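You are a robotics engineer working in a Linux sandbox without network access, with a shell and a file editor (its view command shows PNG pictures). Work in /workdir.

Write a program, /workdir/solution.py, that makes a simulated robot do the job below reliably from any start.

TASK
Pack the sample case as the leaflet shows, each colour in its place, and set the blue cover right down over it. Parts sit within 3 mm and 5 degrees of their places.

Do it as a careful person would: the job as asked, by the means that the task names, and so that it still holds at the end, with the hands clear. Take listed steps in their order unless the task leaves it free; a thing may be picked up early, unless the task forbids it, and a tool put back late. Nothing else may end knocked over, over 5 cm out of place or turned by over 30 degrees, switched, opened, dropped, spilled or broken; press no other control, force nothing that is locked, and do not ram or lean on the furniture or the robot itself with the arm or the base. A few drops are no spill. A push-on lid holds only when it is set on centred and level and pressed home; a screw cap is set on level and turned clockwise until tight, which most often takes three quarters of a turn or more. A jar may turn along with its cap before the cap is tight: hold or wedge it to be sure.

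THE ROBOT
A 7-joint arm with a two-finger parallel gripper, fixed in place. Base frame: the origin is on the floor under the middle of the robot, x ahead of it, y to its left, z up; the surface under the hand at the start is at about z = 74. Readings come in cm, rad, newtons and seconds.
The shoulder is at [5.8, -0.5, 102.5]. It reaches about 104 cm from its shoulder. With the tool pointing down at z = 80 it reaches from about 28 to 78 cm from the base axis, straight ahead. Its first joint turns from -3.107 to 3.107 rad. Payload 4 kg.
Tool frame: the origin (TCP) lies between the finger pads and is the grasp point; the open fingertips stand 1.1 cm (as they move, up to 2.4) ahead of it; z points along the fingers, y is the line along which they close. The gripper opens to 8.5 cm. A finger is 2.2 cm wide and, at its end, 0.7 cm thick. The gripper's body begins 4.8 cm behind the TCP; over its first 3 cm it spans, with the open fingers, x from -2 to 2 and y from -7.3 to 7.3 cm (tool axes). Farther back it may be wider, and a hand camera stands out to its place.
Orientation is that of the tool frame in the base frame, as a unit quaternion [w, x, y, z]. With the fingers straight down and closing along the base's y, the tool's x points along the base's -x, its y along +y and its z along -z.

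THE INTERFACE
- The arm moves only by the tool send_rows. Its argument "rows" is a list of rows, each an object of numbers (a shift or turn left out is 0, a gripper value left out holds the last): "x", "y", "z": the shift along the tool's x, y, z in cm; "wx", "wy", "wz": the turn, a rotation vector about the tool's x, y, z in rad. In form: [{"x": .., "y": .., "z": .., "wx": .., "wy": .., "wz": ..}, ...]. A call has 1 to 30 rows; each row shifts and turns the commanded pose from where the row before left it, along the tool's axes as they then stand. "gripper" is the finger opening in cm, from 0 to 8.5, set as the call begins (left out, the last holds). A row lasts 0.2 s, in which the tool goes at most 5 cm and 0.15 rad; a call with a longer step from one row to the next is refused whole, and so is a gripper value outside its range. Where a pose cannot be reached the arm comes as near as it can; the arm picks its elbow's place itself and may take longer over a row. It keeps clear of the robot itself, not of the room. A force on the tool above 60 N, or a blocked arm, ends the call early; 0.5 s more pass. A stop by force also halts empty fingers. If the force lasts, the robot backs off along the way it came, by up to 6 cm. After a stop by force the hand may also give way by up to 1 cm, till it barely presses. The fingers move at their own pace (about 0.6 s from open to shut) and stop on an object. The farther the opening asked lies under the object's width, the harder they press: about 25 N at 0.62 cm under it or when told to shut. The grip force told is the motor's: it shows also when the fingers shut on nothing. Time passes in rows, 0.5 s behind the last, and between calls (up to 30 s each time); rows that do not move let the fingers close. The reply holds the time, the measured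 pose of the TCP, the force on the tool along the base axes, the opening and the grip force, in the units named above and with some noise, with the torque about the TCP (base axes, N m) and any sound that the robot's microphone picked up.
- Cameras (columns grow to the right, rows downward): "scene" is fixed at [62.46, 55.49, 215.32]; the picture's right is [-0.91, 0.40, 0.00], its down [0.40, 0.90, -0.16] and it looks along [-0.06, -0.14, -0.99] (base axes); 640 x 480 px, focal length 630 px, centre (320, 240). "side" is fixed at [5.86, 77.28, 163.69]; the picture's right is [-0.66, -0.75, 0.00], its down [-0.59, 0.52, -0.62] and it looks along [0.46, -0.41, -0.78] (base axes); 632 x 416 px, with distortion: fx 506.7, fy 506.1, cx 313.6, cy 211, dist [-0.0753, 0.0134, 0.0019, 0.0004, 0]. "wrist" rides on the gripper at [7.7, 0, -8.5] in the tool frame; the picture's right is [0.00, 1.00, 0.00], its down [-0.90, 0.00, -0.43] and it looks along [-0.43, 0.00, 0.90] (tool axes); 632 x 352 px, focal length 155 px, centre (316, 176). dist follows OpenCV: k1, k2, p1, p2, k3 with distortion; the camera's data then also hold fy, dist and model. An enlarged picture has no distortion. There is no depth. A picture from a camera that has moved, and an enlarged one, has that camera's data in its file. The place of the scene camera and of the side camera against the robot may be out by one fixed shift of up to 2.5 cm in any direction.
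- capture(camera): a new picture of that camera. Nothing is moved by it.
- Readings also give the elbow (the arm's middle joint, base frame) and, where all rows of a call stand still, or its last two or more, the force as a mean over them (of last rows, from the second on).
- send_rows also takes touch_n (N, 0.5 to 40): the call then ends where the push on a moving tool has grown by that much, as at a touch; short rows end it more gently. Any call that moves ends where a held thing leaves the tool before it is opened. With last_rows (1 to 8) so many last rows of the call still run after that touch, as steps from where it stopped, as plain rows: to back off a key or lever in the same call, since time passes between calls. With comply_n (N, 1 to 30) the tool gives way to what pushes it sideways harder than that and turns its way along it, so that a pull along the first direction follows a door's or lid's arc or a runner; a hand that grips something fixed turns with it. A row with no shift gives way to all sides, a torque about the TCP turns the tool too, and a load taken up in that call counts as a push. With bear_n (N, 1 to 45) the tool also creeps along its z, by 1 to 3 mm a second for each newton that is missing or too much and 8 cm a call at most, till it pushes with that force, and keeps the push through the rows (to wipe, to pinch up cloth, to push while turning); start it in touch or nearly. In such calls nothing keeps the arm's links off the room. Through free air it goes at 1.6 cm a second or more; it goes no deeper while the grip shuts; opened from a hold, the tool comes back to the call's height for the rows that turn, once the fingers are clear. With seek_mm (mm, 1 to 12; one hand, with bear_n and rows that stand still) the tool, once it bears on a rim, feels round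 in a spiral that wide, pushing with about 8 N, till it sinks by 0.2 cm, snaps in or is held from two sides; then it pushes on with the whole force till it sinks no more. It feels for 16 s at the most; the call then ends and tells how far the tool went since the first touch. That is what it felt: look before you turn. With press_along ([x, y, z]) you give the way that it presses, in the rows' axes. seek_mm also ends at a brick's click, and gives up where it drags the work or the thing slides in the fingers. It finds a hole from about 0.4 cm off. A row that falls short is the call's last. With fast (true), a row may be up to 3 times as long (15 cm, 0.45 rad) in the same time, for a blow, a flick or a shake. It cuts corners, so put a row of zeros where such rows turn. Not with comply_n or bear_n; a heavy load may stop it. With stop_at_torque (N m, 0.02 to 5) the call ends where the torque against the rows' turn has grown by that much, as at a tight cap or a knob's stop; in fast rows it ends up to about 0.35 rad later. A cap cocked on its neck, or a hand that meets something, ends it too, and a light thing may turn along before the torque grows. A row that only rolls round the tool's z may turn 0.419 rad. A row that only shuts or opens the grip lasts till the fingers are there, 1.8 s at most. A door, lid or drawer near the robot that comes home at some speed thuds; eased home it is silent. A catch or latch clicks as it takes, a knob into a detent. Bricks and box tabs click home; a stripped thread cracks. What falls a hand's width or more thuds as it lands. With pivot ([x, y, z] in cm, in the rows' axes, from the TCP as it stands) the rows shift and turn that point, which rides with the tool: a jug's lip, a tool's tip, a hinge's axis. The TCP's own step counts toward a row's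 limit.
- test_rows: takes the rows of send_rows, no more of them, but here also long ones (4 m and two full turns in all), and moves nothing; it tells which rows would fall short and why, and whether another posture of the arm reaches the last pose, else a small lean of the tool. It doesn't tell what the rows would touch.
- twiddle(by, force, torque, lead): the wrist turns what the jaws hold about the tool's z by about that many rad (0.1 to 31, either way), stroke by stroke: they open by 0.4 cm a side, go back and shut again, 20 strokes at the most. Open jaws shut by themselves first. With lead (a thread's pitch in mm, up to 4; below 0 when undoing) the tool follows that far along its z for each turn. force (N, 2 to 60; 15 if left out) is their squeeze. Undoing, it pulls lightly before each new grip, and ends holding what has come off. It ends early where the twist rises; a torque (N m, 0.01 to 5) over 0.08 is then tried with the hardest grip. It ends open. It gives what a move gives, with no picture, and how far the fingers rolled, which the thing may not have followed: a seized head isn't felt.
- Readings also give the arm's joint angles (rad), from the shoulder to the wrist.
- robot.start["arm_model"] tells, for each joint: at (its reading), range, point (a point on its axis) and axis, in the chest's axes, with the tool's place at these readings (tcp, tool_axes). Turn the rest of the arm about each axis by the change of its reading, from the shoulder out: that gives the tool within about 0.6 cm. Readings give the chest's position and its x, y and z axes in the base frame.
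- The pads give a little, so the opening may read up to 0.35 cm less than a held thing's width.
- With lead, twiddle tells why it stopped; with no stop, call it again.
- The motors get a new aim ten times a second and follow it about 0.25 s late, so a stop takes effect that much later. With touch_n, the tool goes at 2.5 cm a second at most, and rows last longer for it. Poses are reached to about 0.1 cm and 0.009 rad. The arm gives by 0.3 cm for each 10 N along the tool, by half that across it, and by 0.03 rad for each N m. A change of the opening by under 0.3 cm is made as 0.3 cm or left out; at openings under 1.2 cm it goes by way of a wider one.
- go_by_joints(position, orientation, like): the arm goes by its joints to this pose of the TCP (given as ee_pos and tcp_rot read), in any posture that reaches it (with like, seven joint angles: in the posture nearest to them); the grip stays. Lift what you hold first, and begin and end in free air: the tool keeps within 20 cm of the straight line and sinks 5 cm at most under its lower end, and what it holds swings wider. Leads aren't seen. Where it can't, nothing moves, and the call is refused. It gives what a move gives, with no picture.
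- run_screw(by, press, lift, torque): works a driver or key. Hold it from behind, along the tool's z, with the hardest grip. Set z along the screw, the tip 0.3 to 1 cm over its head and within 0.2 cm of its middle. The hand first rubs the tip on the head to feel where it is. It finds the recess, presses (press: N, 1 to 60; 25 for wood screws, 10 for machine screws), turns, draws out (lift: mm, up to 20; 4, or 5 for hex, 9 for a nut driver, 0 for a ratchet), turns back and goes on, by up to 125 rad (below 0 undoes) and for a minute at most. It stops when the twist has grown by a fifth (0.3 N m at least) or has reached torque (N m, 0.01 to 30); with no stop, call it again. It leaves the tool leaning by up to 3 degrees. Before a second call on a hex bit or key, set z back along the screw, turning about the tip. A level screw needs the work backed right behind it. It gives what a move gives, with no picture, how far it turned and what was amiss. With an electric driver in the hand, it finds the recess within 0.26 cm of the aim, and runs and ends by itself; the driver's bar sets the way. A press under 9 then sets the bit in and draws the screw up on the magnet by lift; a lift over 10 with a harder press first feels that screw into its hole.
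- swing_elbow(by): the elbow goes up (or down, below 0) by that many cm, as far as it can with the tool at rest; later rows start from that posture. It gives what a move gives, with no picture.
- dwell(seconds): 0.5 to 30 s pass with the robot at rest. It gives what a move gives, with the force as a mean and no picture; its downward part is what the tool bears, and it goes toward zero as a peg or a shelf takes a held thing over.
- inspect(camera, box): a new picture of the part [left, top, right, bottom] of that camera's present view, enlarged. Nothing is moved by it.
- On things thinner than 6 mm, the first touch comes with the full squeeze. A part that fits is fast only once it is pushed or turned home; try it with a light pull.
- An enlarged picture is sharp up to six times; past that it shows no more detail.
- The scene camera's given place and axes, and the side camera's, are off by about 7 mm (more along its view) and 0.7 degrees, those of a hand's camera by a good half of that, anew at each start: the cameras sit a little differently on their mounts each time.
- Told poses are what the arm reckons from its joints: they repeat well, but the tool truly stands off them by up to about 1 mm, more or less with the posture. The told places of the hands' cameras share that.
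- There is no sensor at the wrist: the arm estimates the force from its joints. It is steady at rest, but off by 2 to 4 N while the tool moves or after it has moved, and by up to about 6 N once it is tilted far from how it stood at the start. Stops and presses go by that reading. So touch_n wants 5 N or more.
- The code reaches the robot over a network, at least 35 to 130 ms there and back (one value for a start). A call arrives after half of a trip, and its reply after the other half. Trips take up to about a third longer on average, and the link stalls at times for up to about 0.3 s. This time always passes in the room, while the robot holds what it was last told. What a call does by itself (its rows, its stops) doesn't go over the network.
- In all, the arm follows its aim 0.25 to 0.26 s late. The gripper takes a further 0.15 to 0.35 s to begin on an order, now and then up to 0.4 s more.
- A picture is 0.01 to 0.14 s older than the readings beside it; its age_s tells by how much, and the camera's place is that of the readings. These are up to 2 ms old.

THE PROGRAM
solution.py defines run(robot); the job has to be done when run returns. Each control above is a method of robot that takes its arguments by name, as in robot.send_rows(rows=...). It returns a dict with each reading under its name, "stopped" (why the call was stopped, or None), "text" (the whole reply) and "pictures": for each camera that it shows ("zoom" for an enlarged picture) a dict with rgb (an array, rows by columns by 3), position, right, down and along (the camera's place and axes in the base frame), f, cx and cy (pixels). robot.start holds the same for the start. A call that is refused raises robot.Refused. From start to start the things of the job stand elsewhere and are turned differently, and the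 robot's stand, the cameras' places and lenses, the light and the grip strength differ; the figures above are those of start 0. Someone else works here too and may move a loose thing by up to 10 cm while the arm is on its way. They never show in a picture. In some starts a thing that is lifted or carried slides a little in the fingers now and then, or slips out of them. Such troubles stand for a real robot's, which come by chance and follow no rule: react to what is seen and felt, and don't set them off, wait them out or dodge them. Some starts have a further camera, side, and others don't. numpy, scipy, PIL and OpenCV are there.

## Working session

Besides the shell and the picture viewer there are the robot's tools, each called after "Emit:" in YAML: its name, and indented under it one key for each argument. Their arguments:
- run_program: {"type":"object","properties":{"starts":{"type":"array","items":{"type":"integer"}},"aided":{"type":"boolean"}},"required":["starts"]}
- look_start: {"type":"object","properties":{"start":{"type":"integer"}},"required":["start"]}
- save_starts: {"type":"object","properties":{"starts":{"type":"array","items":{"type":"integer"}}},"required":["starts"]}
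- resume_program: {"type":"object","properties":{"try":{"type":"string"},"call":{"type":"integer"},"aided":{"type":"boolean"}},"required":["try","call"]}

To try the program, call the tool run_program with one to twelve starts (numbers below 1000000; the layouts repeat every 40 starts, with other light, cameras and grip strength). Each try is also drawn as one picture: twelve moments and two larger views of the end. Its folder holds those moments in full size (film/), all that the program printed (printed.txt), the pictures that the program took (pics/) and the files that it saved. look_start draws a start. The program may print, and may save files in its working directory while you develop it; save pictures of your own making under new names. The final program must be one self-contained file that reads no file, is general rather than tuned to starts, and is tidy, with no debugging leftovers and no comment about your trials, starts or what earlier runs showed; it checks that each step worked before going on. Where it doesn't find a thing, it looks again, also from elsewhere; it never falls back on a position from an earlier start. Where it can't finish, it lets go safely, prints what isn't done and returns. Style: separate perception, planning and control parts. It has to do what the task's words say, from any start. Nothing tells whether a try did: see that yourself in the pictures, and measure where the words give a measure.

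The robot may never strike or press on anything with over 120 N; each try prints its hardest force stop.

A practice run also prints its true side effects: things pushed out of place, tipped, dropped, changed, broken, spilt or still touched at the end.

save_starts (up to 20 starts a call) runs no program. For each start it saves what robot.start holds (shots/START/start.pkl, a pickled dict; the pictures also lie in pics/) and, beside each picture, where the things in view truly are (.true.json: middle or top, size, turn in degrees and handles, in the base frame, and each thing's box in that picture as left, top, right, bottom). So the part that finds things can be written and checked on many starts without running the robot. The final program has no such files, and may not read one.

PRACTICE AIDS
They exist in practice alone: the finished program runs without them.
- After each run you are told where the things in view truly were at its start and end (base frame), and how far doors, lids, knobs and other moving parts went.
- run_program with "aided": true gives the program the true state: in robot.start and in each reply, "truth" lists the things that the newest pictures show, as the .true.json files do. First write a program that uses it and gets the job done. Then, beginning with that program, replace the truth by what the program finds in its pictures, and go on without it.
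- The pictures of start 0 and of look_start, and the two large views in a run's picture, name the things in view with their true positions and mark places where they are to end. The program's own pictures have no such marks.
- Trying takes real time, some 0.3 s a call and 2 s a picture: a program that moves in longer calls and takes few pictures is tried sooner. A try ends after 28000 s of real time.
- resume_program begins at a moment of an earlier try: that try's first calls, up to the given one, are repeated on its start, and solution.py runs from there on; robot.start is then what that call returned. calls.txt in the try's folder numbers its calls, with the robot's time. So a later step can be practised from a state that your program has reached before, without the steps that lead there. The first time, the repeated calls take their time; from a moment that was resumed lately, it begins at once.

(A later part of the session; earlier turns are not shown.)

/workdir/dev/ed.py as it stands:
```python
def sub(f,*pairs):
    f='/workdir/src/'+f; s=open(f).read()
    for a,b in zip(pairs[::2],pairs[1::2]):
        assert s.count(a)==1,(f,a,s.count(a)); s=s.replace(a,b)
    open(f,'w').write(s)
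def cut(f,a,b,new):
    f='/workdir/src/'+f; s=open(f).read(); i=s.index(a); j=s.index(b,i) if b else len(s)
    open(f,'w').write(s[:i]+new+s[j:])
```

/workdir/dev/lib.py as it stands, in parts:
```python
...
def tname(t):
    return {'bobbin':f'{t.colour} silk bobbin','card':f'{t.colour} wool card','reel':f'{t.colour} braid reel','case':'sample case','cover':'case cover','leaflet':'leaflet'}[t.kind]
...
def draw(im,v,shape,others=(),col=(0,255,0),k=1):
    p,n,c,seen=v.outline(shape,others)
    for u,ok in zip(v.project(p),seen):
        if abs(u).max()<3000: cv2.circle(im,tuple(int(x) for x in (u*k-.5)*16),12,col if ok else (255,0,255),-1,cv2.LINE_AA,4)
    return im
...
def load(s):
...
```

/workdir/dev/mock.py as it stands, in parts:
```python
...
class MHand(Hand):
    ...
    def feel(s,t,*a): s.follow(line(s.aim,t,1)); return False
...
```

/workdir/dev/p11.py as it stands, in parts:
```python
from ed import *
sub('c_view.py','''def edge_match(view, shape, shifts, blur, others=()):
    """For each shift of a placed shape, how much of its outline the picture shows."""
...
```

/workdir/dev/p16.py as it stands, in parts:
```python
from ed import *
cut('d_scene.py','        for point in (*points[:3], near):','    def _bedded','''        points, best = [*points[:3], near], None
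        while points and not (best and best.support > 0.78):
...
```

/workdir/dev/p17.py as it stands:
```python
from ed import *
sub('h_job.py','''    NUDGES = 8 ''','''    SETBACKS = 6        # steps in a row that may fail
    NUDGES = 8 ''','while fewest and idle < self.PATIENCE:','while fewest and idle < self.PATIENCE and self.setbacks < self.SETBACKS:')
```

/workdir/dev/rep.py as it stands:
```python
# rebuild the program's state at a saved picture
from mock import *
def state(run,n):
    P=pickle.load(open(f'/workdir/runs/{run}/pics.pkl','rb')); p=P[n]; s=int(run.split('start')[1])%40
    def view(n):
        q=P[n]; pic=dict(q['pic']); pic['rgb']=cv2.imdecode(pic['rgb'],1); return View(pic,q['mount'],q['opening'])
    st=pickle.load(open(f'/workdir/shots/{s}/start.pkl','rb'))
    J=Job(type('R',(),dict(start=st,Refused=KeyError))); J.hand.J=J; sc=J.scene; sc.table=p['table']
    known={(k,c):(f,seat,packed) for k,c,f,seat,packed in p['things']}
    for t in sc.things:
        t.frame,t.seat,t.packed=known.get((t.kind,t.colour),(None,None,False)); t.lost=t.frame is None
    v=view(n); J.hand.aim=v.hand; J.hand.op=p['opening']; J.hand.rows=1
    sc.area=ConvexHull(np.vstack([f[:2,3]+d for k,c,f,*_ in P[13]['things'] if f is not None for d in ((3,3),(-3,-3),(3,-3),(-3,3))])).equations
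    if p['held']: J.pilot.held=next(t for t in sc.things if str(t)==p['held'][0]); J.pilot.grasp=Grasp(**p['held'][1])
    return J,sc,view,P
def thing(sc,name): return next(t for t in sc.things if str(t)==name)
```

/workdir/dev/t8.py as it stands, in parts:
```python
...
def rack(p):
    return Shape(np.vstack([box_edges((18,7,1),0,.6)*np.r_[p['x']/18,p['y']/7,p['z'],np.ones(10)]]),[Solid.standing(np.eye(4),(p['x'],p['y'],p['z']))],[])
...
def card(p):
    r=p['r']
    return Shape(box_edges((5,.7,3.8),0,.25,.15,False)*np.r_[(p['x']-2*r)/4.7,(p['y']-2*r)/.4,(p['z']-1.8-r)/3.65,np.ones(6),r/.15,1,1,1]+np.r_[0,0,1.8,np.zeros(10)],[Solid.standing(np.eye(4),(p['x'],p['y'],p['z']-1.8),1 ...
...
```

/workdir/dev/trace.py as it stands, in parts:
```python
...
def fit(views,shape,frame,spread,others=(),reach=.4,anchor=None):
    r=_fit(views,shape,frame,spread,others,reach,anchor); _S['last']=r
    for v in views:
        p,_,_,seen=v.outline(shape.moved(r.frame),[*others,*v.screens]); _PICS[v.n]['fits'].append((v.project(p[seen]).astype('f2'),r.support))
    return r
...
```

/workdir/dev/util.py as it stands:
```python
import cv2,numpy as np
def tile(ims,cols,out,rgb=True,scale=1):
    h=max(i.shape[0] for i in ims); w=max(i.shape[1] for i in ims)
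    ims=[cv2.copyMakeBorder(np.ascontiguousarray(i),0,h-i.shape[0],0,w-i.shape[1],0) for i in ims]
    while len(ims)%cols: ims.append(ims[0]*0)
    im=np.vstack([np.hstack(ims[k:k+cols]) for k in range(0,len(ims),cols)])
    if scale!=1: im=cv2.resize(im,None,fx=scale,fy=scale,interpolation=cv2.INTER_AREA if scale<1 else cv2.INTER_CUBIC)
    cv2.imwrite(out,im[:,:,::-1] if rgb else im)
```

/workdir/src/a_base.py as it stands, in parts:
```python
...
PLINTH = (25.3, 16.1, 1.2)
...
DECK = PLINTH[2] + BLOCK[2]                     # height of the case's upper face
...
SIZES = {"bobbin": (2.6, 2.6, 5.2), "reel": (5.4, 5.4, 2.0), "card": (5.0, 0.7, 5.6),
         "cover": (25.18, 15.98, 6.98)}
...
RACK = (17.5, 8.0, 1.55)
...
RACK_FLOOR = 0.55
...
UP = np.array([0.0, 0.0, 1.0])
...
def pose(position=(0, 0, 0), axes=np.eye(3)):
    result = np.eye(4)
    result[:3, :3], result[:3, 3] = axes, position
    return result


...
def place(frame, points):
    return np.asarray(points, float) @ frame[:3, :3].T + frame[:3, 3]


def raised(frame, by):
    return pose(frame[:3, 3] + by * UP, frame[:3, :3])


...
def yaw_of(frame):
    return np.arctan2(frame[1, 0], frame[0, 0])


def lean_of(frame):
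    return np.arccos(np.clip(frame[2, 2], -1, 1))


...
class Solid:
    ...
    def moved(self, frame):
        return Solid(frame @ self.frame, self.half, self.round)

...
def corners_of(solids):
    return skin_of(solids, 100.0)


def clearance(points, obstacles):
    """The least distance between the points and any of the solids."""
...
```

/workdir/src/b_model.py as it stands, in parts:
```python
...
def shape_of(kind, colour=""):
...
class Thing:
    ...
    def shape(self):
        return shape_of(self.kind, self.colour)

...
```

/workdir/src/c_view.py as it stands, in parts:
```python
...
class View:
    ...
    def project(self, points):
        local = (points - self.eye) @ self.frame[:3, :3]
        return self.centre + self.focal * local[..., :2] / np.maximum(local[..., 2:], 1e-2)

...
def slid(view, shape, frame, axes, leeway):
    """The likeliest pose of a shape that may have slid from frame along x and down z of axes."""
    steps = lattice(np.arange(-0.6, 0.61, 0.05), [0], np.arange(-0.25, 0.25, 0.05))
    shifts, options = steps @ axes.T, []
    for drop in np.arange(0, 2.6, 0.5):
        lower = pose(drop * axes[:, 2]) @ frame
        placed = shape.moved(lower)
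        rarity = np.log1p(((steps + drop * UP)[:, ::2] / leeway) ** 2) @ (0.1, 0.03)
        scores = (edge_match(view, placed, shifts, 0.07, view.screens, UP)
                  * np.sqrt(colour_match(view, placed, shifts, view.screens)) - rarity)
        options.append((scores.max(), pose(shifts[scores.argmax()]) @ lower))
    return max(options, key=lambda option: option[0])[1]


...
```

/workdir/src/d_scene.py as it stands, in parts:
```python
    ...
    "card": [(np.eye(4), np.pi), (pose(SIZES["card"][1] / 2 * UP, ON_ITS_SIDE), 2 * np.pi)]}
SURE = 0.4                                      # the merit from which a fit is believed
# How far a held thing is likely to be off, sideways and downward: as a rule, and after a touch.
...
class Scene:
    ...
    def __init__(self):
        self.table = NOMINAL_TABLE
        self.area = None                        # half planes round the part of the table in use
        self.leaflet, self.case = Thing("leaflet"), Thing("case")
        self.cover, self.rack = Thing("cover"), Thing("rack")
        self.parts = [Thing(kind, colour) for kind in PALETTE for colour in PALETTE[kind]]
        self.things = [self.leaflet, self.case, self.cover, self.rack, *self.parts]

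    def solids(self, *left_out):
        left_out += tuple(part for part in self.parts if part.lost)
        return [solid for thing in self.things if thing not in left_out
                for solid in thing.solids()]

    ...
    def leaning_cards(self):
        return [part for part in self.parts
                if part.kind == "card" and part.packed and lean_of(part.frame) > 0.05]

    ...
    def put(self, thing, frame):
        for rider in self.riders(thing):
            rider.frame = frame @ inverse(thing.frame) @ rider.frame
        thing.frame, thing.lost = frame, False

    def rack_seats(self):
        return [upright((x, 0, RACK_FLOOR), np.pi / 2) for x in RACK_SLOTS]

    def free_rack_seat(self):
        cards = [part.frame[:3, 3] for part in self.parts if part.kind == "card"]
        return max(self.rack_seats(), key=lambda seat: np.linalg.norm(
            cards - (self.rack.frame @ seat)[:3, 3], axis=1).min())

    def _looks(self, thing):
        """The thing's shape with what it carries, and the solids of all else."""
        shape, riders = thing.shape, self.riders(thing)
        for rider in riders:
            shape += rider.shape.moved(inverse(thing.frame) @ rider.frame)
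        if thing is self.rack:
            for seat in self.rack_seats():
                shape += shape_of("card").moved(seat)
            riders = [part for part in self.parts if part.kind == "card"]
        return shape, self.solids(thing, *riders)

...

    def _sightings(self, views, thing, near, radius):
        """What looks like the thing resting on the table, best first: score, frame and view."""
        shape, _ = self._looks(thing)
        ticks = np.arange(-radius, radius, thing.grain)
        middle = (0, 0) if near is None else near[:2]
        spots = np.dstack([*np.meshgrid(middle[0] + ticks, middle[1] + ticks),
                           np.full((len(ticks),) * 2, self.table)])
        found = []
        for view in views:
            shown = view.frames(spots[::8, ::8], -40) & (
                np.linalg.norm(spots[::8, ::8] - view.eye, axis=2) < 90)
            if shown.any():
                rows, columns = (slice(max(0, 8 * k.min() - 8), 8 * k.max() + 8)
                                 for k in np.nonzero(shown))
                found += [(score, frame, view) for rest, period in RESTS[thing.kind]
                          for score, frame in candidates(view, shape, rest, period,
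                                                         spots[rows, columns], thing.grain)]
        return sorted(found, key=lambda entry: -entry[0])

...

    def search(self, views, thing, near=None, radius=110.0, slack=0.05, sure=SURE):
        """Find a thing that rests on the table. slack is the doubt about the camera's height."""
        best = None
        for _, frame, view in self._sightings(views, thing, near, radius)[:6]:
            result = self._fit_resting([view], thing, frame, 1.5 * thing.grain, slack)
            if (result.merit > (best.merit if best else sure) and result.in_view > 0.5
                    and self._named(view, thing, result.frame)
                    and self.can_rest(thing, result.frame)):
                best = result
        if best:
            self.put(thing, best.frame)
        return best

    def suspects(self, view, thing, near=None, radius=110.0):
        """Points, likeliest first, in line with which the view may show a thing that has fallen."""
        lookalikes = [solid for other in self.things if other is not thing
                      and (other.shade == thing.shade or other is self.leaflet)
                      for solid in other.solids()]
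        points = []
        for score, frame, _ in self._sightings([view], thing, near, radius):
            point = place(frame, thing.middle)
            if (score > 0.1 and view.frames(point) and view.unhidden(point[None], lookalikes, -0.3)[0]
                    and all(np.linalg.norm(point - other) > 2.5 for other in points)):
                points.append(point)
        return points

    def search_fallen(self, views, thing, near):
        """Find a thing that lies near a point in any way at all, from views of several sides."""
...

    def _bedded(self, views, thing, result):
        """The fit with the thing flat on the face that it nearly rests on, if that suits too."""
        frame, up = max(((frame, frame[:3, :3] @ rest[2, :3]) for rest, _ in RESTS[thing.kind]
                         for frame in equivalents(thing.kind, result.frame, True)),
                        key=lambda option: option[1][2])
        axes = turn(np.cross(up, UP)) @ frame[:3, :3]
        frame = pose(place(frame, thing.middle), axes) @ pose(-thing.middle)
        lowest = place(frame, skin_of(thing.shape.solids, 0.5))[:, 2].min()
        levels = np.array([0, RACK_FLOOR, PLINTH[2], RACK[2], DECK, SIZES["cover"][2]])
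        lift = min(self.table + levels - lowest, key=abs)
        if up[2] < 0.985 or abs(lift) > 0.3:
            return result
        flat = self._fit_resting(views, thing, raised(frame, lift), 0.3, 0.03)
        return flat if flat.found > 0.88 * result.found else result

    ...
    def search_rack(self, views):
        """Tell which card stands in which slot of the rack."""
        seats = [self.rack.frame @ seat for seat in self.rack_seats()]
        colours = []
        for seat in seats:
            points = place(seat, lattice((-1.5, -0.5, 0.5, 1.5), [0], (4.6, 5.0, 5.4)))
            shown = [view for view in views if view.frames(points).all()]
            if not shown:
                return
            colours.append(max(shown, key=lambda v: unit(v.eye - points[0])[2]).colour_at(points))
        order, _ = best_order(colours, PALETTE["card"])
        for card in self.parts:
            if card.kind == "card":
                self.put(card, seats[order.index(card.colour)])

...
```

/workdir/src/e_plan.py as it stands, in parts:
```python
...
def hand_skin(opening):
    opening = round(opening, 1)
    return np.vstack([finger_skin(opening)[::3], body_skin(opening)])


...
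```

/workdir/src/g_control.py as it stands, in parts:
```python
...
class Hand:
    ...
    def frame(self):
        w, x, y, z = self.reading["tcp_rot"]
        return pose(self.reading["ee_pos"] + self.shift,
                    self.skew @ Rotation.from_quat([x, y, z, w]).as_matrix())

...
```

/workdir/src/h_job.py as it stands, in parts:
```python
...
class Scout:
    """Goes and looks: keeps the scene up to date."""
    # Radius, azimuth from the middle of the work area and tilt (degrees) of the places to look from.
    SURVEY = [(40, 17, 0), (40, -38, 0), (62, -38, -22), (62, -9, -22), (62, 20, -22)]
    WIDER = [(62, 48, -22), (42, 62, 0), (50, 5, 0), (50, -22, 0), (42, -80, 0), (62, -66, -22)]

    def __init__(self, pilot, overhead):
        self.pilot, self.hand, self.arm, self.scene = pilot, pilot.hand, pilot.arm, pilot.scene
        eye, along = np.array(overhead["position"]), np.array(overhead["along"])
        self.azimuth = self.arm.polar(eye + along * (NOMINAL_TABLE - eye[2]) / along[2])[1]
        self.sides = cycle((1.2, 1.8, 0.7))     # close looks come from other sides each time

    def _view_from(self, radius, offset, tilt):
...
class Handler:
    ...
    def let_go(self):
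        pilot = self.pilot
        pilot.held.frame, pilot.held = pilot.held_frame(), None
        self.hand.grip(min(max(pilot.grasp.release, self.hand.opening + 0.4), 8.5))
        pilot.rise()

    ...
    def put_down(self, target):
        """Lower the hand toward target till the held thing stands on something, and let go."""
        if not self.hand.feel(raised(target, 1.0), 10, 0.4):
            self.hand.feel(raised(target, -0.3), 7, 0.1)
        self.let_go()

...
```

```bash
cd /workdir/dev && cat > t36.py <<'E'
from lib import *
run=sys.argv[1]; P=pickle.load(open(f'/workdir/runs/{run}/pics.pkl','rb'))
tile([cv2.imdecode(P[int(n)]['pic']['rgb'],1) for n in sys.argv[2:]],3,'/workdir/dev/out/a.png',scale=.8)
E
python3 t36.py 020_start37 0 1 2 3 4 5 6 7 8; python3 -c "
import pickle,numpy as np
L=pickle.load(open('/workdir/dev/leaflets.pkl','rb'))
for s in range(40): f=L[s]; print(s,f[:3,3].round(1),round(np.degrees(np.arctan2(f[1,0],f[0,0]))),round(np.hypot(f[0,3]-5.8,f[1,3])),round(np.degrees(np.arctan2(f[1,3],f[0,3]-5.8))))
"
```

```text
0 [75.3 21.6 74. ] -81 73 17
1 [87.  21.9 74. ] -88 84 15
2 [73.9 36.8 74. ] -92 77 28
3 [91.2 29.8 74. ] -87 90 19
4 [75.8 23.8 74. ] -86 74 19
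5 [80.6 23.5 74. ] -92 78 17
6 [79.5 32.6 74. ] -96 81 24
7 [71.6  4.3 74. ] -87 66 4
8 [71.  27.3 74. ] -84 71 23
9 [84.7 25.6 74. ] -81 83 18
10 [80.7 26.5 74. ] -100 79 19
11 [90. 31. 74.] -98 90 20
12 [77.  25.5 74. ] -83 76 20
13 [81.4 29.1 74. ] -88 81 21
14 [72.5 20.9 74. ] -93 70 17
15 [72.8 12.3 74. ] -94 68 10
16 [78.7 16.4 74. ] -81 75 13
17 [78.5  8.4 74. ] -101 73 7
18 [75.7  9.5 74. ] -93 71 8
19 [74.3 19.8 74. ] -99 71 16
20 [79.5 44.1 74. ] -98 86 31
21 [80.8 27.8 74. ] -93 80 20
22 [76.9 12.8 74. ] -85 72 10
23 [72.6 19.  74. ] -90 69 16
24 [69.1 15.1 74. ] -93 65 13
25 [88.7 18.7 74. ] -99 85 13
26 [84.1 18.1 74. ] -94 80 13
27 [85.  29.2 74. ] -79 84 20
28 [86.5 11.1 74. ] -91 81 8
29 [79.1 22.8 74. ] -97 77 17
30 [87.6 31.2 74. ] -88 88 21
31 [62.3 57.7 74. ] -50 81 46
32 [87.3  7.2 74. ] -81 82 5
33 [74.3 20.4 74. ] -79 71 17
34 [83.2 39.7 74. ] -106 87 27
35 [82.1 26.8 74. ] -88 81 19
36 [78.4 25.  74. ] -97 77 19
37 [94.5 33.  74. ] -93 95 20
38 [77.5  9.5 74. ] -94 72 8
39 [90.1 16.2 74. ] -85 86 11
```

View /workdir/dev/out/a.png

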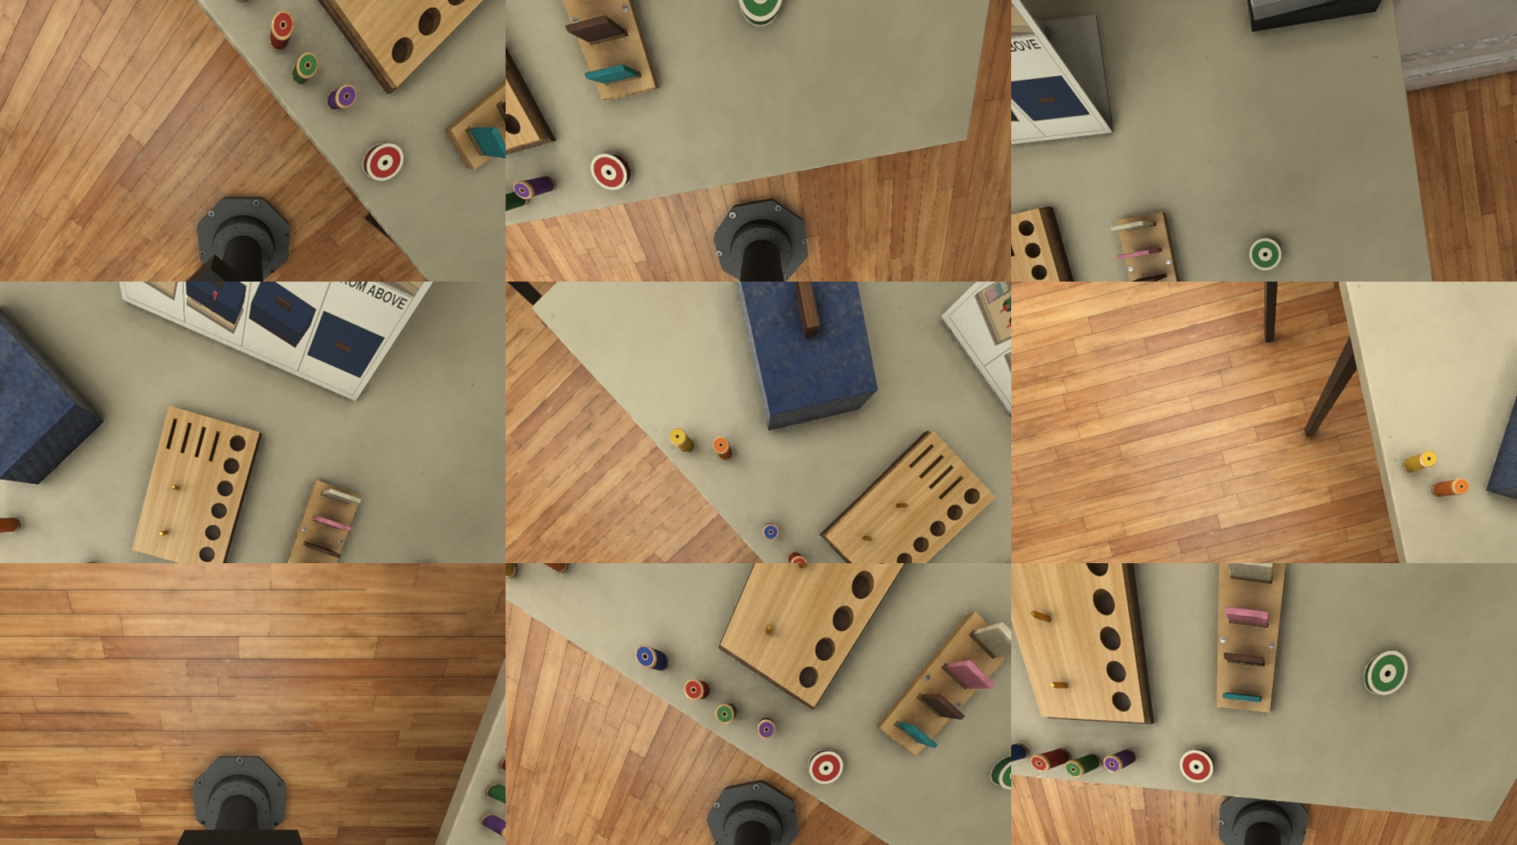

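```bash
cd /workdir && sed -n 425,535p runs/020_start12/trace.txt | cut -c1-210
```

```text
    #319 t514.0 rows 13  at [ 45.28  18.16 102.04] err [0.017 0.004 0.005 0.    0.001 0.001] F [ 0.7  1.1 -1.6] w 1.27 
  picture 64 zoom 1.8
  confirm case  sup 0.73 view 1.00 col 0.94 [-0.013 -0.034 -0.052 -0.    -0.     0.002] truth-err [-0.065  0.016  0.024] tilt 0
PLAN pink card cost 0.00 (array([0, -0, 0])) [0.  0.  4.7] w0.7 0.3s
TAKE pink card
    #321 t515.7 rows 1 {'gripper': 2.3} at [ 45.28  18.17 102.01] err [ 0.02   0.033 -0.007 -0.002  0.     0.001] F [ 0.7  1.1 -1.6] w 2.27 
    #323 t520.5 rows 17  at [50.49 -1.39 85.85] err [-0.024  0.033  0.126 -0.003  0.004 -0.005] F [ 0.7 -0.2 -0.6] w 2.27 
  picture 65 zoom 2.4
  confirm pink card  sup 0.69 view 0.89 col 0.90 [-0.161  0.003 -0.002  0.017 -0.003 -0.015] truth-err [ 0.211 -0.204 -0.438] tilt 1
    #325 t521.3 rows 1  at [50.61 -1.6  85.91] err [-0.006 -0.     0.096 -0.003  0.003  0.003] F [-0.4  0.3 -0.5] w 2.27 
    #326 t523.1 rows 6 {'touch_n': 12} at [50.59 -1.62 82.94] err [-0.026 -0.02  -0.021 -0.003  0.003  0.003] F [-0.4  0.9 -0.2] w 2.27 
    #327 t525.5 rows 9 {'touch_n': 10} at [50.62 -1.59 80.25] err [ 0.004  0.01  -0.019  0.001 -0.001 -0.003] F [-0.3 -0.2 -0.3] w 2.27 
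    #328 t526.6 rows 1 {'gripper': 0.0} at [50.54 -1.59 80.25] err [-0.077  0.006 -0.011  0.001  0.002 -0.   ] F [-0.7 -0.4 -0.3] w 0.64 
INSERT case
    #330 t528.4 rows 5  at [50.54 -1.61 82.82] err [-0.077 -0.014  0.062  0.001 -0.001 -0.002] F [-0.4 -0.4 -1.4] w 0.64 
    #331 t533.3 rows 22  at [56.04 28.6  88.1 ] err [ 0.068 -0.009  0.032  0.002  0.001 -0.003] F [-0.2  0.4 -0.3] w 0.64 
  picture 66 zoom 2.4
  in_hand pink card sup 0.60 view 0.65 col 0.47 [ 0.015 -0.013 -0.641  0.001 -0.     0.002] truth-err [ 0.189  0.238 -1.181] tilt 0 0.0s
  confirm case  sup 0.71 view 0.67 col 0.86 [-0.009 -0.001  0.026  0.     0.    -0.001] truth-err [-0.059  0.022  0.05 ] tilt 0
    #334 t534.6 rows 2  at [55.99 28.61 88.7 ] err [ 0.011 -0.016 -0.03   0.001  0.001 -0.004] F [ 0.1  0.2 -1.7] w 0.64 
    #335 t535.6 rows 2  at [55.99 28.61 88.7 ] err [-0.021  0.013 -0.027  0.001  0.002 -0.002] F [ 0.   0.2 -1.7] w 0.64 
  picture 67 zoom 2.5
  in_hand pink card sup 0.71 view 0.82 col 0.65 [-1.152 -0.025 -1.075 -0.005 -0.089  0.003] truth-err [ 1.281  1.026 -2.192] tilt 0 0.1s
  confirm case  sup 0.71 view 0.68 col 0.87 [0.026 0.02  0.019 0.    0.    0.   ] truth-err [-0.069 -0.009  0.069] tilt 0
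    #338 t537.4 rows 4  at [56.01 28.55 90.03] err [-0.003 -0.002  0.049  0.001  0.001 -0.001] F [ 0.1  0.8 -2.2] w 0.64 
    #339 t538.3 rows 2  at [54.47 27.51 89.72] err [-0.038  0.035  0.028 -0.003 -0.001  0.005] F [ 0.8 -0.2 -0.1] w 0.64 
  picture 68 zoom 2.4
  in_hand pink card sup 0.31 view 0.82 col 0.67 [ 0.005  0.001 -0.05  -0.002 -0.     0.001] truth-err [ 1.446  1.085 -2.136] tilt 5 0.1s
TROUBLE the pink card is not held as it should be
FREE_HAND
INSERT rack
    #343 t545.2 rows 22  at [41.89  0.38 84.31] err [ 0.092  0.002 -0.027 -0.002 -0.004 -0.   ] F [1.5 2.4 0.1] w 0.64 
  picture 69 zoom 3.7
  in_hand pink card sup 0.61 view 0.88 col 0.62 [-0.088  0.077 -1.155  0.012  0.001 -0.004] truth-err [-0.005 -1.883 -3.21 ] tilt 5 0.0s
  confirm rack FAIL sup 0.45 view 0.93 col 0.76  
  search rack FAIL  0.2s
FIND_AGAIN rack
    #346 t546.9 rows 3  at [41.88  0.32 85.47] err [ 0.035 -0.039 -0.04  -0.001 -0.003 -0.   ] F [ 0.2 -0.5 -1.2] w 0.64 
    #347 t550.7 rows 16  at [42.81 -1.25 95.44] err [-0.006  0.006 -0.01   0.006 -0.001 -0.001] F [ 0.   0.7 -1.3] w 0.64 
  picture 70 zoom 2.1
  search rack FAIL  0.3s
    #350 t555.2 rows 16  at [ 48.76   3.52 107.42] err [ 0.028 -0.003 -0.003  0.003  0.001  0.002] F [ 0.3 -0.2  0.1] w 0.64 
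  picture 71 zoom 2.1
  search rack sup 0.65 view 1.00 col 0.69  0.8s
    #353 t558.9 rows 11  at [55.16  0.37 85.49] err [-0.047 -0.033  0.003 -0.     0.001 -0.002] F [ 1.6  0.6 -0.6] w 0.64 
  picture 72 zoom 4.0
  in_hand pink card sup 0.56 view 1.00 col 0.41 [-0.    -0.079 -1.931 -0.008 -0.001 -0.005] truth-err [ 0.136 -1.821 -5.208] tilt 5 0.0s
  confirm rack FAIL sup 0.40 view 0.95 col 0.74  
  search rack FAIL  0.2s
FIND_AGAIN rack
    #356 t561.0 rows 5  at [55.2   0.44 87.52] err [ 0.022  0.04   0.071 -0.     0.001 -0.001] F [ 0.3  0.9 -2. ] w 0.64 
    #357 t564.7 rows 16  at [42.72 -1.3  95.5 ] err [-0.032  0.007  0.056 -0.001 -0.004 -0.001] F [1.7 0.6 0.5] w 0.64 
  picture 73 zoom 2.1
  search rack sup 0.48 view 1.00 col 0.70  0.3s
    #360 t568.8 rows 15  at [41.73  0.44 87.37] err [-0.011 -0.036 -0.041 -0.004  0.004  0.004] F [ 1.   0.  -0.6] w 0.64 
  picture 74 zoom 4.4
  in_hand pink card sup 0.44 view 1.00 col 0.40 [-0.041 -0.016 -1.702 -0.005 -0.    -0.007] truth-err [ 0.041 -1.898 -6.803] tilt 5 0.1s
  confirm rack FAIL sup 0.40 view 0.97 col 0.72  
  search rack FAIL  0.2s
FIND_AGAIN rack
    #363 t570.8 rows 4  at [41.69  0.41 89.13] err [-0.026 -0.032  0.003 -0.002  0.002  0.004] F [ 0.4  1.9 -1.8] w 0.64 
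    #364 t574.4 rows 15  at [42.72 -1.3  95.45] err [-0.073 -0.044  0.006  0.001 -0.004 -0.004] F [ 0.1  1.3 -0.2] w 0.64 
  picture 75 zoom 2.1
  search rack sup 0.49 view 1.00 col 0.71  0.3s
    #367 t578.5 rows 15  at [55.28  0.48 89.11] err [-0.024 -0.028 -0.001  0.    -0.     0.001] F [ 0.5  0.1 -0.6] w 0.64 
  picture 76 zoom 4.7
  in_hand pink card sup 0.48 view 1.00 col 0.22 [-0.002 -0.035 -2.699 -0.007 -0.    -0.   ] truth-err [ 0.054 -1.896 -9.553] tilt 5 0.1s
  confirm rack FAIL sup 0.36 view 0.99 col 0.75  
  search rack FAIL  0.2s
FIND_AGAIN rack
    #370 t580.9 rows 6  at [55.23  0.53 91.85] err [-0.005  0.043  0.005  0.    -0.     0.003] F [ 0.2 -0.7 -1.2] w 0.64 
    #371 t584.4 rows 15  at [42.81 -1.2  95.46] err [-0.003  0.062  0.008 -0.003 -0.003 -0.003] F [ 0.4  0.5 -1.1] w 0.64 
  picture 77 zoom 2.1
  search rack sup 0.48 view 1.00 col 0.71  0.3s
TROUBLE the pink card could not be brought over its place
FREE_HAND
SET_DOWN
    #375 t589.8 rows 9  at [ 57.18 -17.51  91.26] err [ 0.001  0.024 -0.02   0.    -0.003 -0.002] F [ 0.6  1.  -0.6] w 0.64 
  picture 78 zoom 6.0
  in_hand pink card sup 0.24 view 1.00 col 0.22 [ 0.     0.044 -0.05   0.002  0.     0.002] truth-err [ 2.004 -0.028 -9.569] tilt 5 0.1s
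    #377 t591.1 rows 3 {'touch_n': 10} at [ 57.16 -17.51  90.21] err [-0.018  0.024 -0.066  0.001 -0.001 -0.001] F [1.5 0.2 0.6] w 0.64 
    #378 t594.3 rows 13 {'touch_n': 7} at [ 57.17 -17.52  88.97] err [-0.008  0.014 -0.006 -0.001 -0.001  0.001] F [ 0.5 -0.1 -0.2] w 0.64 
LET_GO
    #379 t595.4 rows 1 {'gripper': 1.25} at [ 57.17 -17.52  88.97] err [-0.005  0.008 -0.003 -0.    -0.001 -0.001] F [ 0.5  0.  -0.2] w 1.27 
FIND_AGAIN pink card
    #381 t597.1 rows 5  at [ 50.27 -14.65  94.14] err [ 0.024 -0.007  0.018  0.     0.002  0.001] F [ 1.   0.3 -0.4] w 1.27 
  picture 79 zoom 2.1
    #384 t598.5 rows 3  at [ 53.24 -15.64  90.45] err [-0.005  0.001 -0.007 -0.001  0.006 -0.007] F [-0.3 -0.5  0.1] w 1.27 
  picture 80 zoom 2.7
    #387 t600.6 rows 7  at [ 48.7  -19.78  87.52] err [-0.048 -0.034  0.032  0.    -0.001  0.001] F [0.3 0.5 1.2] w 1.27 
  picture 81 zoom 2.9
    #390 t604.3 rows 11  at [52.02 -9.68 87.39] err [-0.068 -0.018 -0.093  0.003 -0.001  0.001] F [ 1.  -0.3  0.1] w 1.27 
  picture 82 zoom 3.0
  fallen pink card sup 0.82 view 0.99 col 0.96 truth-err [0.004 0.13  0.074] tilt 90 lean 1.58 2.0s
CHECK_BULKY
    #393 t612.0 rows 25  at [ 51.04  47.28 103.76] err [ 0.068  0.016  0.029  0.     0.002 -0.001] F [0.1 0.1 0.1] w 1.27 
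  picture 83 zoom 1.6
  confirm cover  sup 1.00 view 1.00 col 0.99 [ 0.028 -0.006  0.014 -0.     0.     0.   ] truth-err [-0.043  0.01  -0.126] tilt 0
    #396 t615.4 rows 13  at [ 45.26  18.12 102.04] err [ 0.004 -0.048  0.015  0.002  0.001 -0.001] F [ 0.1  0.9 -1.2] w 1.27 
  picture 84 zoom 1.8
  confirm case  sup 0.74 view 1.00 col 0.95 [-0.044  0.001 -0.054 -0.    -0.     0.002] truth-err [-0.032  0.016  0.014] tilt 0
PLAN pink card cost inf  0.2s
STOPOVER pink card None None 12.8s
PLAN pink card cost inf  0.2s
STOPOVER pink card None None 13.1s
TROUBLE the pink card cannot be grasped where it seems to be
FIND_AGAIN pink card
    #399 t645.3 rows 14  at [ 53.5  -14.71  94.11] err [ 0.061 -0.019 -0.011  0.004 -0.002 -0.002] F [0.8 0.3 0.4] w 1.27 
  picture 85 zoom 2.1
    #402 t647.4 rows 3  at [ 57.08 -15.66  90.62] err [ 0.139 -0.024  0.09  -0.002 -0.006 -0.002] F [ 0.6 -0.5 -0.3] w 1.27 
  picture 86 zoom 2.8
```

```bash
cd /workdir/dev && cat t23.py; cat t25.py; cat t26.py; python3 t23.py 020_start12:66 020_start12:67 020_start12:69 020_start12:72
```

```text
# crops round the held thing with the expected outline
from rep import *
import sys
T=[]
for a in sys.argv[1:]:
    run,n=a.split(':'); n=int(n)
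    J,sc,view,P=state(run,n); v=view(n); th=J.pilot.held; g=J.pilot.grasp
    F=v.hand@inverse(g.hand); px=v.project(place(F,corners_of(th.shape.solids))); c=(px.min(0)+px.max(0))/2; h=(px.max(0)-px.min(0)).max()*.8
    k=400/(2*h); M=np.array([[k,0,200-k*c[0]],[0,k,200-k*c[1]]]); q=P[n]['pic']; im=cv2.warpAffine(cv2.imdecode(q['rgb'],1),M,(400,400),flags=cv2.INTER_CUBIC)
    p,nn,cc,seen=v.outline(th.shape.moved(F),v.screens)
    for u in v.project(p[seen])-.5: cv2.circle(im,tuple(int(x*16) for x in M@[*u,1]),14,(0,255,0),-1,cv2.LINE_AA,4)
    T.append(im[:,70:330])
cv2.imwrite('out/a.png',np.hstack(T)[:,:,::-1])
# build a set of in-hand pictures with the true slide, for testing in_hand
from lib import *
H={'bobbin':2.6,'card':2.8,'reel':1.0,'cover':4.6}
D=[]
for r in sorted(glob.glob('/workdir/runs/01[6-9]_start*'))+sorted(glob.glob('/workdir/runs/02*_start*')):
    P=pickle.load(open(r+'/pics.pkl','rb')); first=None
    for n,p in enumerate(P):
        if not p['held']: first=None; continue
        if first is None or first[0]!=p['held'][0]: first=p['held']; cnt=0
        cnt+=1; tr=None
        nm=first[0].split(); th=Thing(nm[-1],nm[0] if len(nm)>1 else ''); tr=p['truth'].get(tname(th))
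        if cnt>2 or not tr or p['opening']<.3: continue
        pic=dict(p['pic']); pic['rgb']=cv2.imdecode(pic['rgb'],1); v=View(pic,p['mount'],p['opening']); g=Grasp(**first[1])
        F=v.hand@inverse(g.hand); e=tr['centre']-place(F,(0,0,H[th.kind])); dt=abs(wrap(np.degrees(lean_of(F))-tr['tilt'],180))
        if F[2,3]<74.5: continue
        if np.abs(e).max()>.27 or dt>3: print(r[-11:],n,th,e.round(2),round(dt,1),'tilt',round(np.degrees(hand_angles(v.hand)[1])),'w',g.width)
        D.append((r[-11:],n,p['pic'],p['mount'],p['opening'],th.kind,th.colour,first[1],e,dt))
pickle.dump(D,open('out/held.pkl','wb')); print(len(D))
# in_hand against known slides
from lib import *
import lib
D=pickle.load(open('out/held.pkl','rb'))
H={'bobbin':2.6,'card':2.8,'reel':1.0,'cover':4.6}
CASES=[(0,0),(.1,0),(-.1,0),(0,.3),(0,.6),(.05,1.2),(-.05,2.0)]
def ev(f,kinds=None,verbose=False):
    R={}; sc=Scene()
    for r,n,pic,mount,op,kind,colour,g,e,dt in D:
        if kinds and kind not in kinds or dt>3 or np.abs(e[:2]).max()>.27 or e[2]<-1.5: continue
        pic=dict(pic); pic['rgb']=cv2.imdecode(pic['rgb'],1); v=View(pic,mount,op); g=Grasp(**g); th=Thing(kind,colour)
        ref=v.hand@inverse(g.hand)
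        if e[2]<-.27: ref=raised(ref,e[2])
        ax=hand_axes(hand_angles(v.hand)[0],0)[:,0]
        for x,s in CASES:
            prior=pose(x*ax+s*UP)@ref; res=f(sc,v,th,replace(g,hand=inverse(prior)@v.hand))
            d=place(res.frame,(0,0,H[kind]))-place(ref,(0,0,H[kind])); a=np.degrees(np.arccos(np.clip(res.frame[:3,2]@ref[:3,2],-1,1)))
            bad=abs(d@ax)>.17 or abs(d[2])>.45 or a>3
            R.setdefault(kind,{}).setdefault((x,s),[]).append((d@ax,d[2],bad))
            if bad and verbose: print(r,n,colour,kind,(x,s),f'dx {d@ax:.2f} dz {d[2]:.2f} a {a:.1f} sup {res.support:.2f}')
    for k in R:
        print(k,len(R[k][0,0]),' '.join(f'{c}:{int(np.array(a)[:,2].sum())}' for c,a in R[k].items()),'| sd',np.std(R[k][0,0],0)[:2].round(3),np.std(R[k][CASES[4]],0)[:2].round(3),'mean',np.mean(R[k][0,0],0)[:2].round(3),np.mean(R[k][CASES[4]],0)[:2].round(3))
if __name__=='__main__': ev(lambda *a:Scene.in_hand(*a,LIFTED),sys.argv[2:],sys.argv[1]=='v')
```

View /workdir/dev/out/a.png

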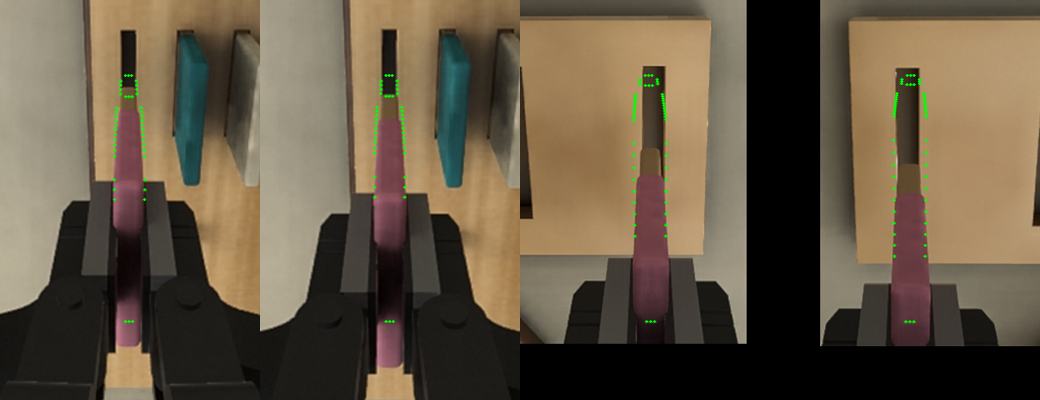

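```bash
cd /workdir/dev && sed -n 400,424p ../runs/020_start12/trace.txt | cut -c1-170 | grep -v '#'; sed -n 561,580p ../runs/020_start34/trace.txt | cut -c1-170 | grep -v '#'; cat t34.py; cat > t37.py <<'E'
from rep import *
run=sys.argv[1]; ns=[int(x) for x in sys.argv[3:]]
J,sc,view,P=state(run,ns[-1]); th=thing(sc,sys.argv[2]); th.lost=True; V=[view(n) for n in ns]
tr=P[ns[-1]]['truth'][tname(th)]; print(tr['centre'],tr['yaw'])
seat=min((sc.rack.frame@s for s in sc.rack_seats()),key=lambda s:np.linalg.norm(s[:2,3]-tr['centre'][:2])); print(place(seat,th.middle),yaw_of(seat))
r0=fit(V,th.shape,seat,(1,1,1,.2,.2,.2),sc.solids(th),.24,pose(place(seat,th.middle))); print(place(r0.frame,th.middle),lean_of(r0.frame),r0.support,r0.in_view,r0.colour,r0.merit)
r=sc.search_fallen(V,th,np.array(tr['centre'])); print(place(r.frame,th.middle),lean_of(r.frame),r.support,r.in_view,r.colour,r.merit,place(th.frame,th.middle))
T=[]
for v in V:
  for F in (r0.frame,r.frame):
    c=v.project(np.array(tr['centre'])).astype(int); im=cv2.resize(img(v),None,fx=3,fy=3,interpolation=cv2.INTER_CUBIC); draw(im,v,th.shape.moved(F),sc.solids(th),k=3)
    im=cv2.copyMakeBorder(im,200,200,200,200,0); T.append(im[c[1]*3:c[1]*3+400,c[0]*3:c[0]*3+400])
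tile(T[0::2]+T[1::2],3,'out/a.png')
E
python3 t37.py 020_start12 "pink card" 60 61 62
```

```text
INSERT case
DROP pink card from [50.7 -1.4 75.4]
TROUBLE what the fingers held has slipped out
FREE_HAND
LET_GO
FIND_AGAIN pink card
  picture 59 zoom 2.1
  picture 60 zoom 2.9
  picture 61 zoom 3.1
  picture 62 zoom 3.0
  fallen pink card sup 0.80 view 0.73 col 0.95 truth-err [ 0.165 -0.035 -0.439] tilt 1 lean 0.07 2.2s
CHECK_BULKY
  picture 63 zoom 1.6
  confirm cover  sup 1.00 view 1.00 col 0.98 [ 0.04  -0.001 -0.011  0.     0.    -0.   ] truth-err [-0.057 -0.015 -0.141] tilt 0
DROP pink card from [60.6  8.6 75.4]
TROUBLE what the fingers held has slipped out
FREE_HAND
LET_GO
FIND_AGAIN pink card
  picture 123 zoom 2.0
  picture 124 zoom 2.8
  picture 125 zoom 3.1
  picture 126 zoom 3.1
  fallen pink card sup 0.73 view 0.77 col 0.94 truth-err [-0.109  0.091 -0.536] tilt 0 lean 0.09 11.8s
CHECK_BULKY
# search_fallen on all saved close looks
from rep import *
import re
k,N=int(sys.argv[1]),int(sys.argv[2]); pat=sys.argv[3] if len(sys.argv)>3 else ''; i=0
for f in sorted(glob.glob('/workdir/runs/01[89]_start*'))+sorted(glob.glob('/workdir/runs/02*_start*')):
    run=f.split('/')[-1]; pics=[]
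    for l in open(f+'/trace.txt'):
        if l.startswith('  picture'): pics.append(int(l.split()[1]))
        m=re.match(r'  fallen (.*?) (sup \S+|FAIL)',l)
        if m and re.search(pat,m[1]):
            i+=1
            if i%N!=k: continue
            J,sc,view,P=state(run,pics[-1]); th=thing(sc,m[1]); th.lost=True; tr=P[pics[-1]]['truth'].get(tname(th)); V=[view(n) for n in pics[-3:]]
            a,_=crossing(*[(v.eye,v.eye+v.frame[:3,2]) for v in V[1:]])
            t0=time.time(); r=sc.search_fallen(V,th,a); h={'bobbin':2.6,'card':2.8,'reel':1.0,'cover':4.6}[th.kind]
            e=r and tr and np.abs(place(th.frame,(0,0,h))-tr['centre']).max()
            vis=tr and sum(v.frames(np.array(tr['centre'])) for v in V)
            if not r or not tr or e>.25 or r.support<.72 or pat: print(run,pics[-1],th,m[2],'->',r and round(r.support,2),'err',e and round(e,2),'vis',vis,f'{time.time()-t0:.0f}s',flush=True)
[50.6, -1.4, 77.3] -90.0
[50.813 -1.444 77.352] -1.5679550304481686
[50.767 -1.439 76.881] 0.0749562120196687 0.7931034482758621 0.7341772151898734 0.9471988677978516 0.7718811287307663
[50.736 -1.378 76.517] 0.07836617102944927 0.834319526627219 0.7100840336134454 0.947730302810669 0.8122220801446426 [50.736 -1.378 76.517]
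```

View /workdir/dev/out/a.png

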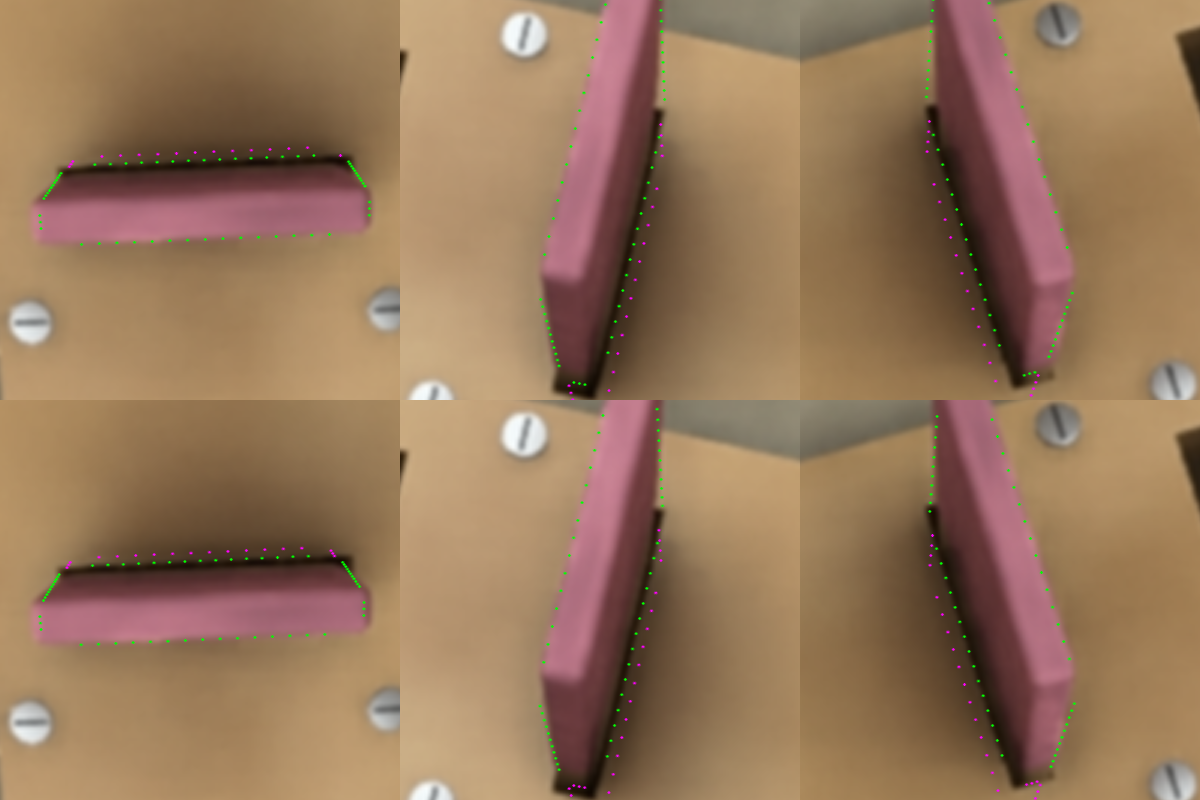

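```bash
cd /workdir/dev && cat > p18.py <<'E'
from ed import *
sub('h_job.py',
'''    WIDER = [(62, 48, -22), (42, 62, 0), (50, 5, 0), (50, -22, 0), (42, -80, 0), (62, -66, -22)]''',
'''    WIDER = [(62, -9, -45), (62, 48, -22), (42, 62, 0), (50, 5, 0), (50, -22, 0), (62, 20, -45),
             (62, -38, -45), (62, -66, -22), (42, -80, 0)]''',
'cycle((1.2, 1.8, 0.7))','cycle((0.9, 1.8, 1.3))',
'''        if not self.hand.feel(raised(target, 1.0), 10, 0.4):
            self.hand.feel(raised(target, -0.3), 7, 0.1)
        self.let_go()''',
'''        hand = self.hand
        spare = place(target, hand_skin(hand.opening))[:, 2].min() - self.scene.table - 0.3
        if not hand.feel(raised(target, 1.0), 10, 0.4):
            hand.feel(raised(target, -max(0.3, spare)), 7, 0.1)
        self.let_go()''')
sub('d_scene.py',
'''        if thing is self.rack:
            for seat in self.rack_seats():
                shape += shape_of("card").moved(seat)
            riders = [part for part in self.parts if part.kind == "card"]
''','''        if thing is self.rack and all(card.frame is None for card in self.cards):
            for seat in self.rack_seats():
                shape += shape_of("card").moved(seat)
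''',
'''        self.things = [self.leaflet,''','''        self.cards = [part for part in self.parts if part.kind == "card"]
        self.things = [self.leaflet,''',
'''        return [part for part in self.parts
                if part.kind == "card" and part.packed and lean_of(part.frame) > 0.05]''',
'''        return [card for card in self.cards if card.packed and lean_of(card.frame) > 0.05]''',
'''cards = [part.frame[:3, 3] for part in self.parts if part.kind == "card"]''','''cards = [card.frame[:3, 3] for card in self.cards]''',
'''        for card in self.parts:
            if card.kind == "card":
                self.put(card, seats[order.index(card.colour)])''',
'''        for card in self.cards:
            self.put(card, seats[order.index(card.colour)])''',
'''        levels = np.array([0, RACK_FLOOR, PLINTH[2], RACK[2], DECK, SIZES["cover"][2]])
        lift = min(self.table + levels - lowest, key=abs)
        if up[2] < 0.985 or abs(lift) > 0.3:''',
'''        lift = min(self._levels_under(thing, frame) - lowest, key=abs)
        if up[2] < 0.985 or abs(lift) > 0.85:''',
'''    def _bedded(self,''',
'''    def _levels_under(self, thing, frame):
        """The heights of the level faces that the thing, at frame, may be standing on."""
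        spot = np.r_[place(frame, thing.middle)[:2], self.table + 0.5]
        for holder, levels in ((self.cover, [SIZES["cover"][2]]), (self.case, [PLINTH[2], DECK]),
                               (self.rack, [RACK_FLOOR, RACK[2]])):
            if holder is not thing and clearance(spot, holder.solids()) < 0:
                return self.table + np.array(levels)
        return np.array([self.table])

    def _bedded(self,''',
'''def _sightings(self, views, thing, near, radius):''','''def _sightings(self, views, thing, near, radius):''',
'radius=110.0, slack','radius=REACH, slack',
'near=None, radius=110.0):','near=None, radius=REACH):',
'''SURE = 0.4 ''','''REACH = 124.0                                   # how far from the robot things are searched for
SURE = 0.4 ''')
sub('c_view.py',
'''    for drop in np.arange(0, 2.6, 0.5):
        lower = pose(drop * axes[:, 2]) @ frame
        placed = shape.moved(lower)
        rarity = np.log1p(((steps + drop * UP)[:, ::2] / leeway) ** 2) @ (0.1, 0.03)
''','''    bite = corners_of(shape.moved(frame).solids)[:, 2].max() - corners_of(view.screens)[:, 2].min()
    for drop in np.arange(-0.5, np.clip(bite, 0.1, 2.6), 0.5):
        lower = pose(drop * axes[:, 2]) @ frame
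        placed = shape.moved(lower)
        slides = (steps + drop * UP)[:, ::2] * (1, 1 if drop >= 0 else 3)
        rarity = np.log1p((slides / leeway) ** 2) @ (0.1, 0.03)
''')
E
python3 t25.py > out/t25.txt; tail -1 out/t25.txt; python3 t26.py q; python3 p18.py; sed -i 's/CASES=\[(0,0),/CASES=[(0,0),/; s/(-.05,2.0)\]/(-.05,2.0),(0,-.5)]/' t26.py; python3 t26.py q
```

```text
531
bobbin 242 (0, 0):0 (0.1, 0):6 (-0.1, 0):3 (0, 0.3):3 (0, 0.6):4 (0.05, 1.2):8 (-0.05, 2.0):8 | sd [0.027 0.069] [0.093 0.1  ] mean [-0.005 -0.016] [ 0.001 -0.004]
card 150 (0, 0):1 (0.1, 0):2 (-0.1, 0):1 (0, 0.3):2 (0, 0.6):3 (0.05, 1.2):13 (-0.05, 2.0):10 | sd [0.038 0.09 ] [0.04  0.129] mean [0.015 0.033] [0.022 0.072]
reel 87 (0, 0):0 (0.1, 0):0 (-0.1, 0):0 (0, 0.3):0 (0, 0.6):0 (0.05, 1.2):0 (-0.05, 2.0):0 | sd [0.021 0.051] [0.021 0.053] mean [-0.001  0.009] [0.001 0.014]
cover 33 (0, 0):0 (0.1, 0):0 (-0.1, 0):0 (0, 0.3):0 (0, 0.6):0 (0.05, 1.2):0 (-0.05, 2.0):0 | sd [0.042 0.072] [0.042 0.072] mean [ 0.009 -0.002] [0.008 0.001]
bobbin 242 (0, 0):0 (0.1, 0):6 (-0.1, 0):3 (0, 0.3):3 (0, 0.6):4 (0.05, 1.2):8 (-0.05, 2.0):8 (0, -0.5):7 | sd [0.027 0.069] [0.093 0.1  ] mean [-0.005 -0.016] [ 0.001 -0.004]
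card 150 (0, 0):2 (0.1, 0):3 (-0.1, 0):3 (0, 0.3):2 (0, 0.6):3 (0.05, 1.2):13 (-0.05, 2.0):10 (0, -0.5):18 | sd [0.039 0.107] [0.04  0.128] mean [0.015 0.047] [0.022 0.073]
reel 87 (0, 0):0 (0.1, 0):0 (-0.1, 0):0 (0, 0.3):0 (0, 0.6):0 (0.05, 1.2):0 (-0.05, 2.0):0 (0, -0.5):0 | sd [0.021 0.051] [0.021 0.053] mean [-0.001  0.009] [0.001 0.014]
cover 33 (0, 0):0 (0.1, 0):0 (-0.1, 0):0 (0, 0.3):0 (0, 0.6):0 (0.05, 1.2):0 (-0.05, 2.0):0 (0, -0.5):0 | sd [0.042 0.072] [0.042 0.072] mean [ 0.009 -0.002] [0.008 0.001]
```

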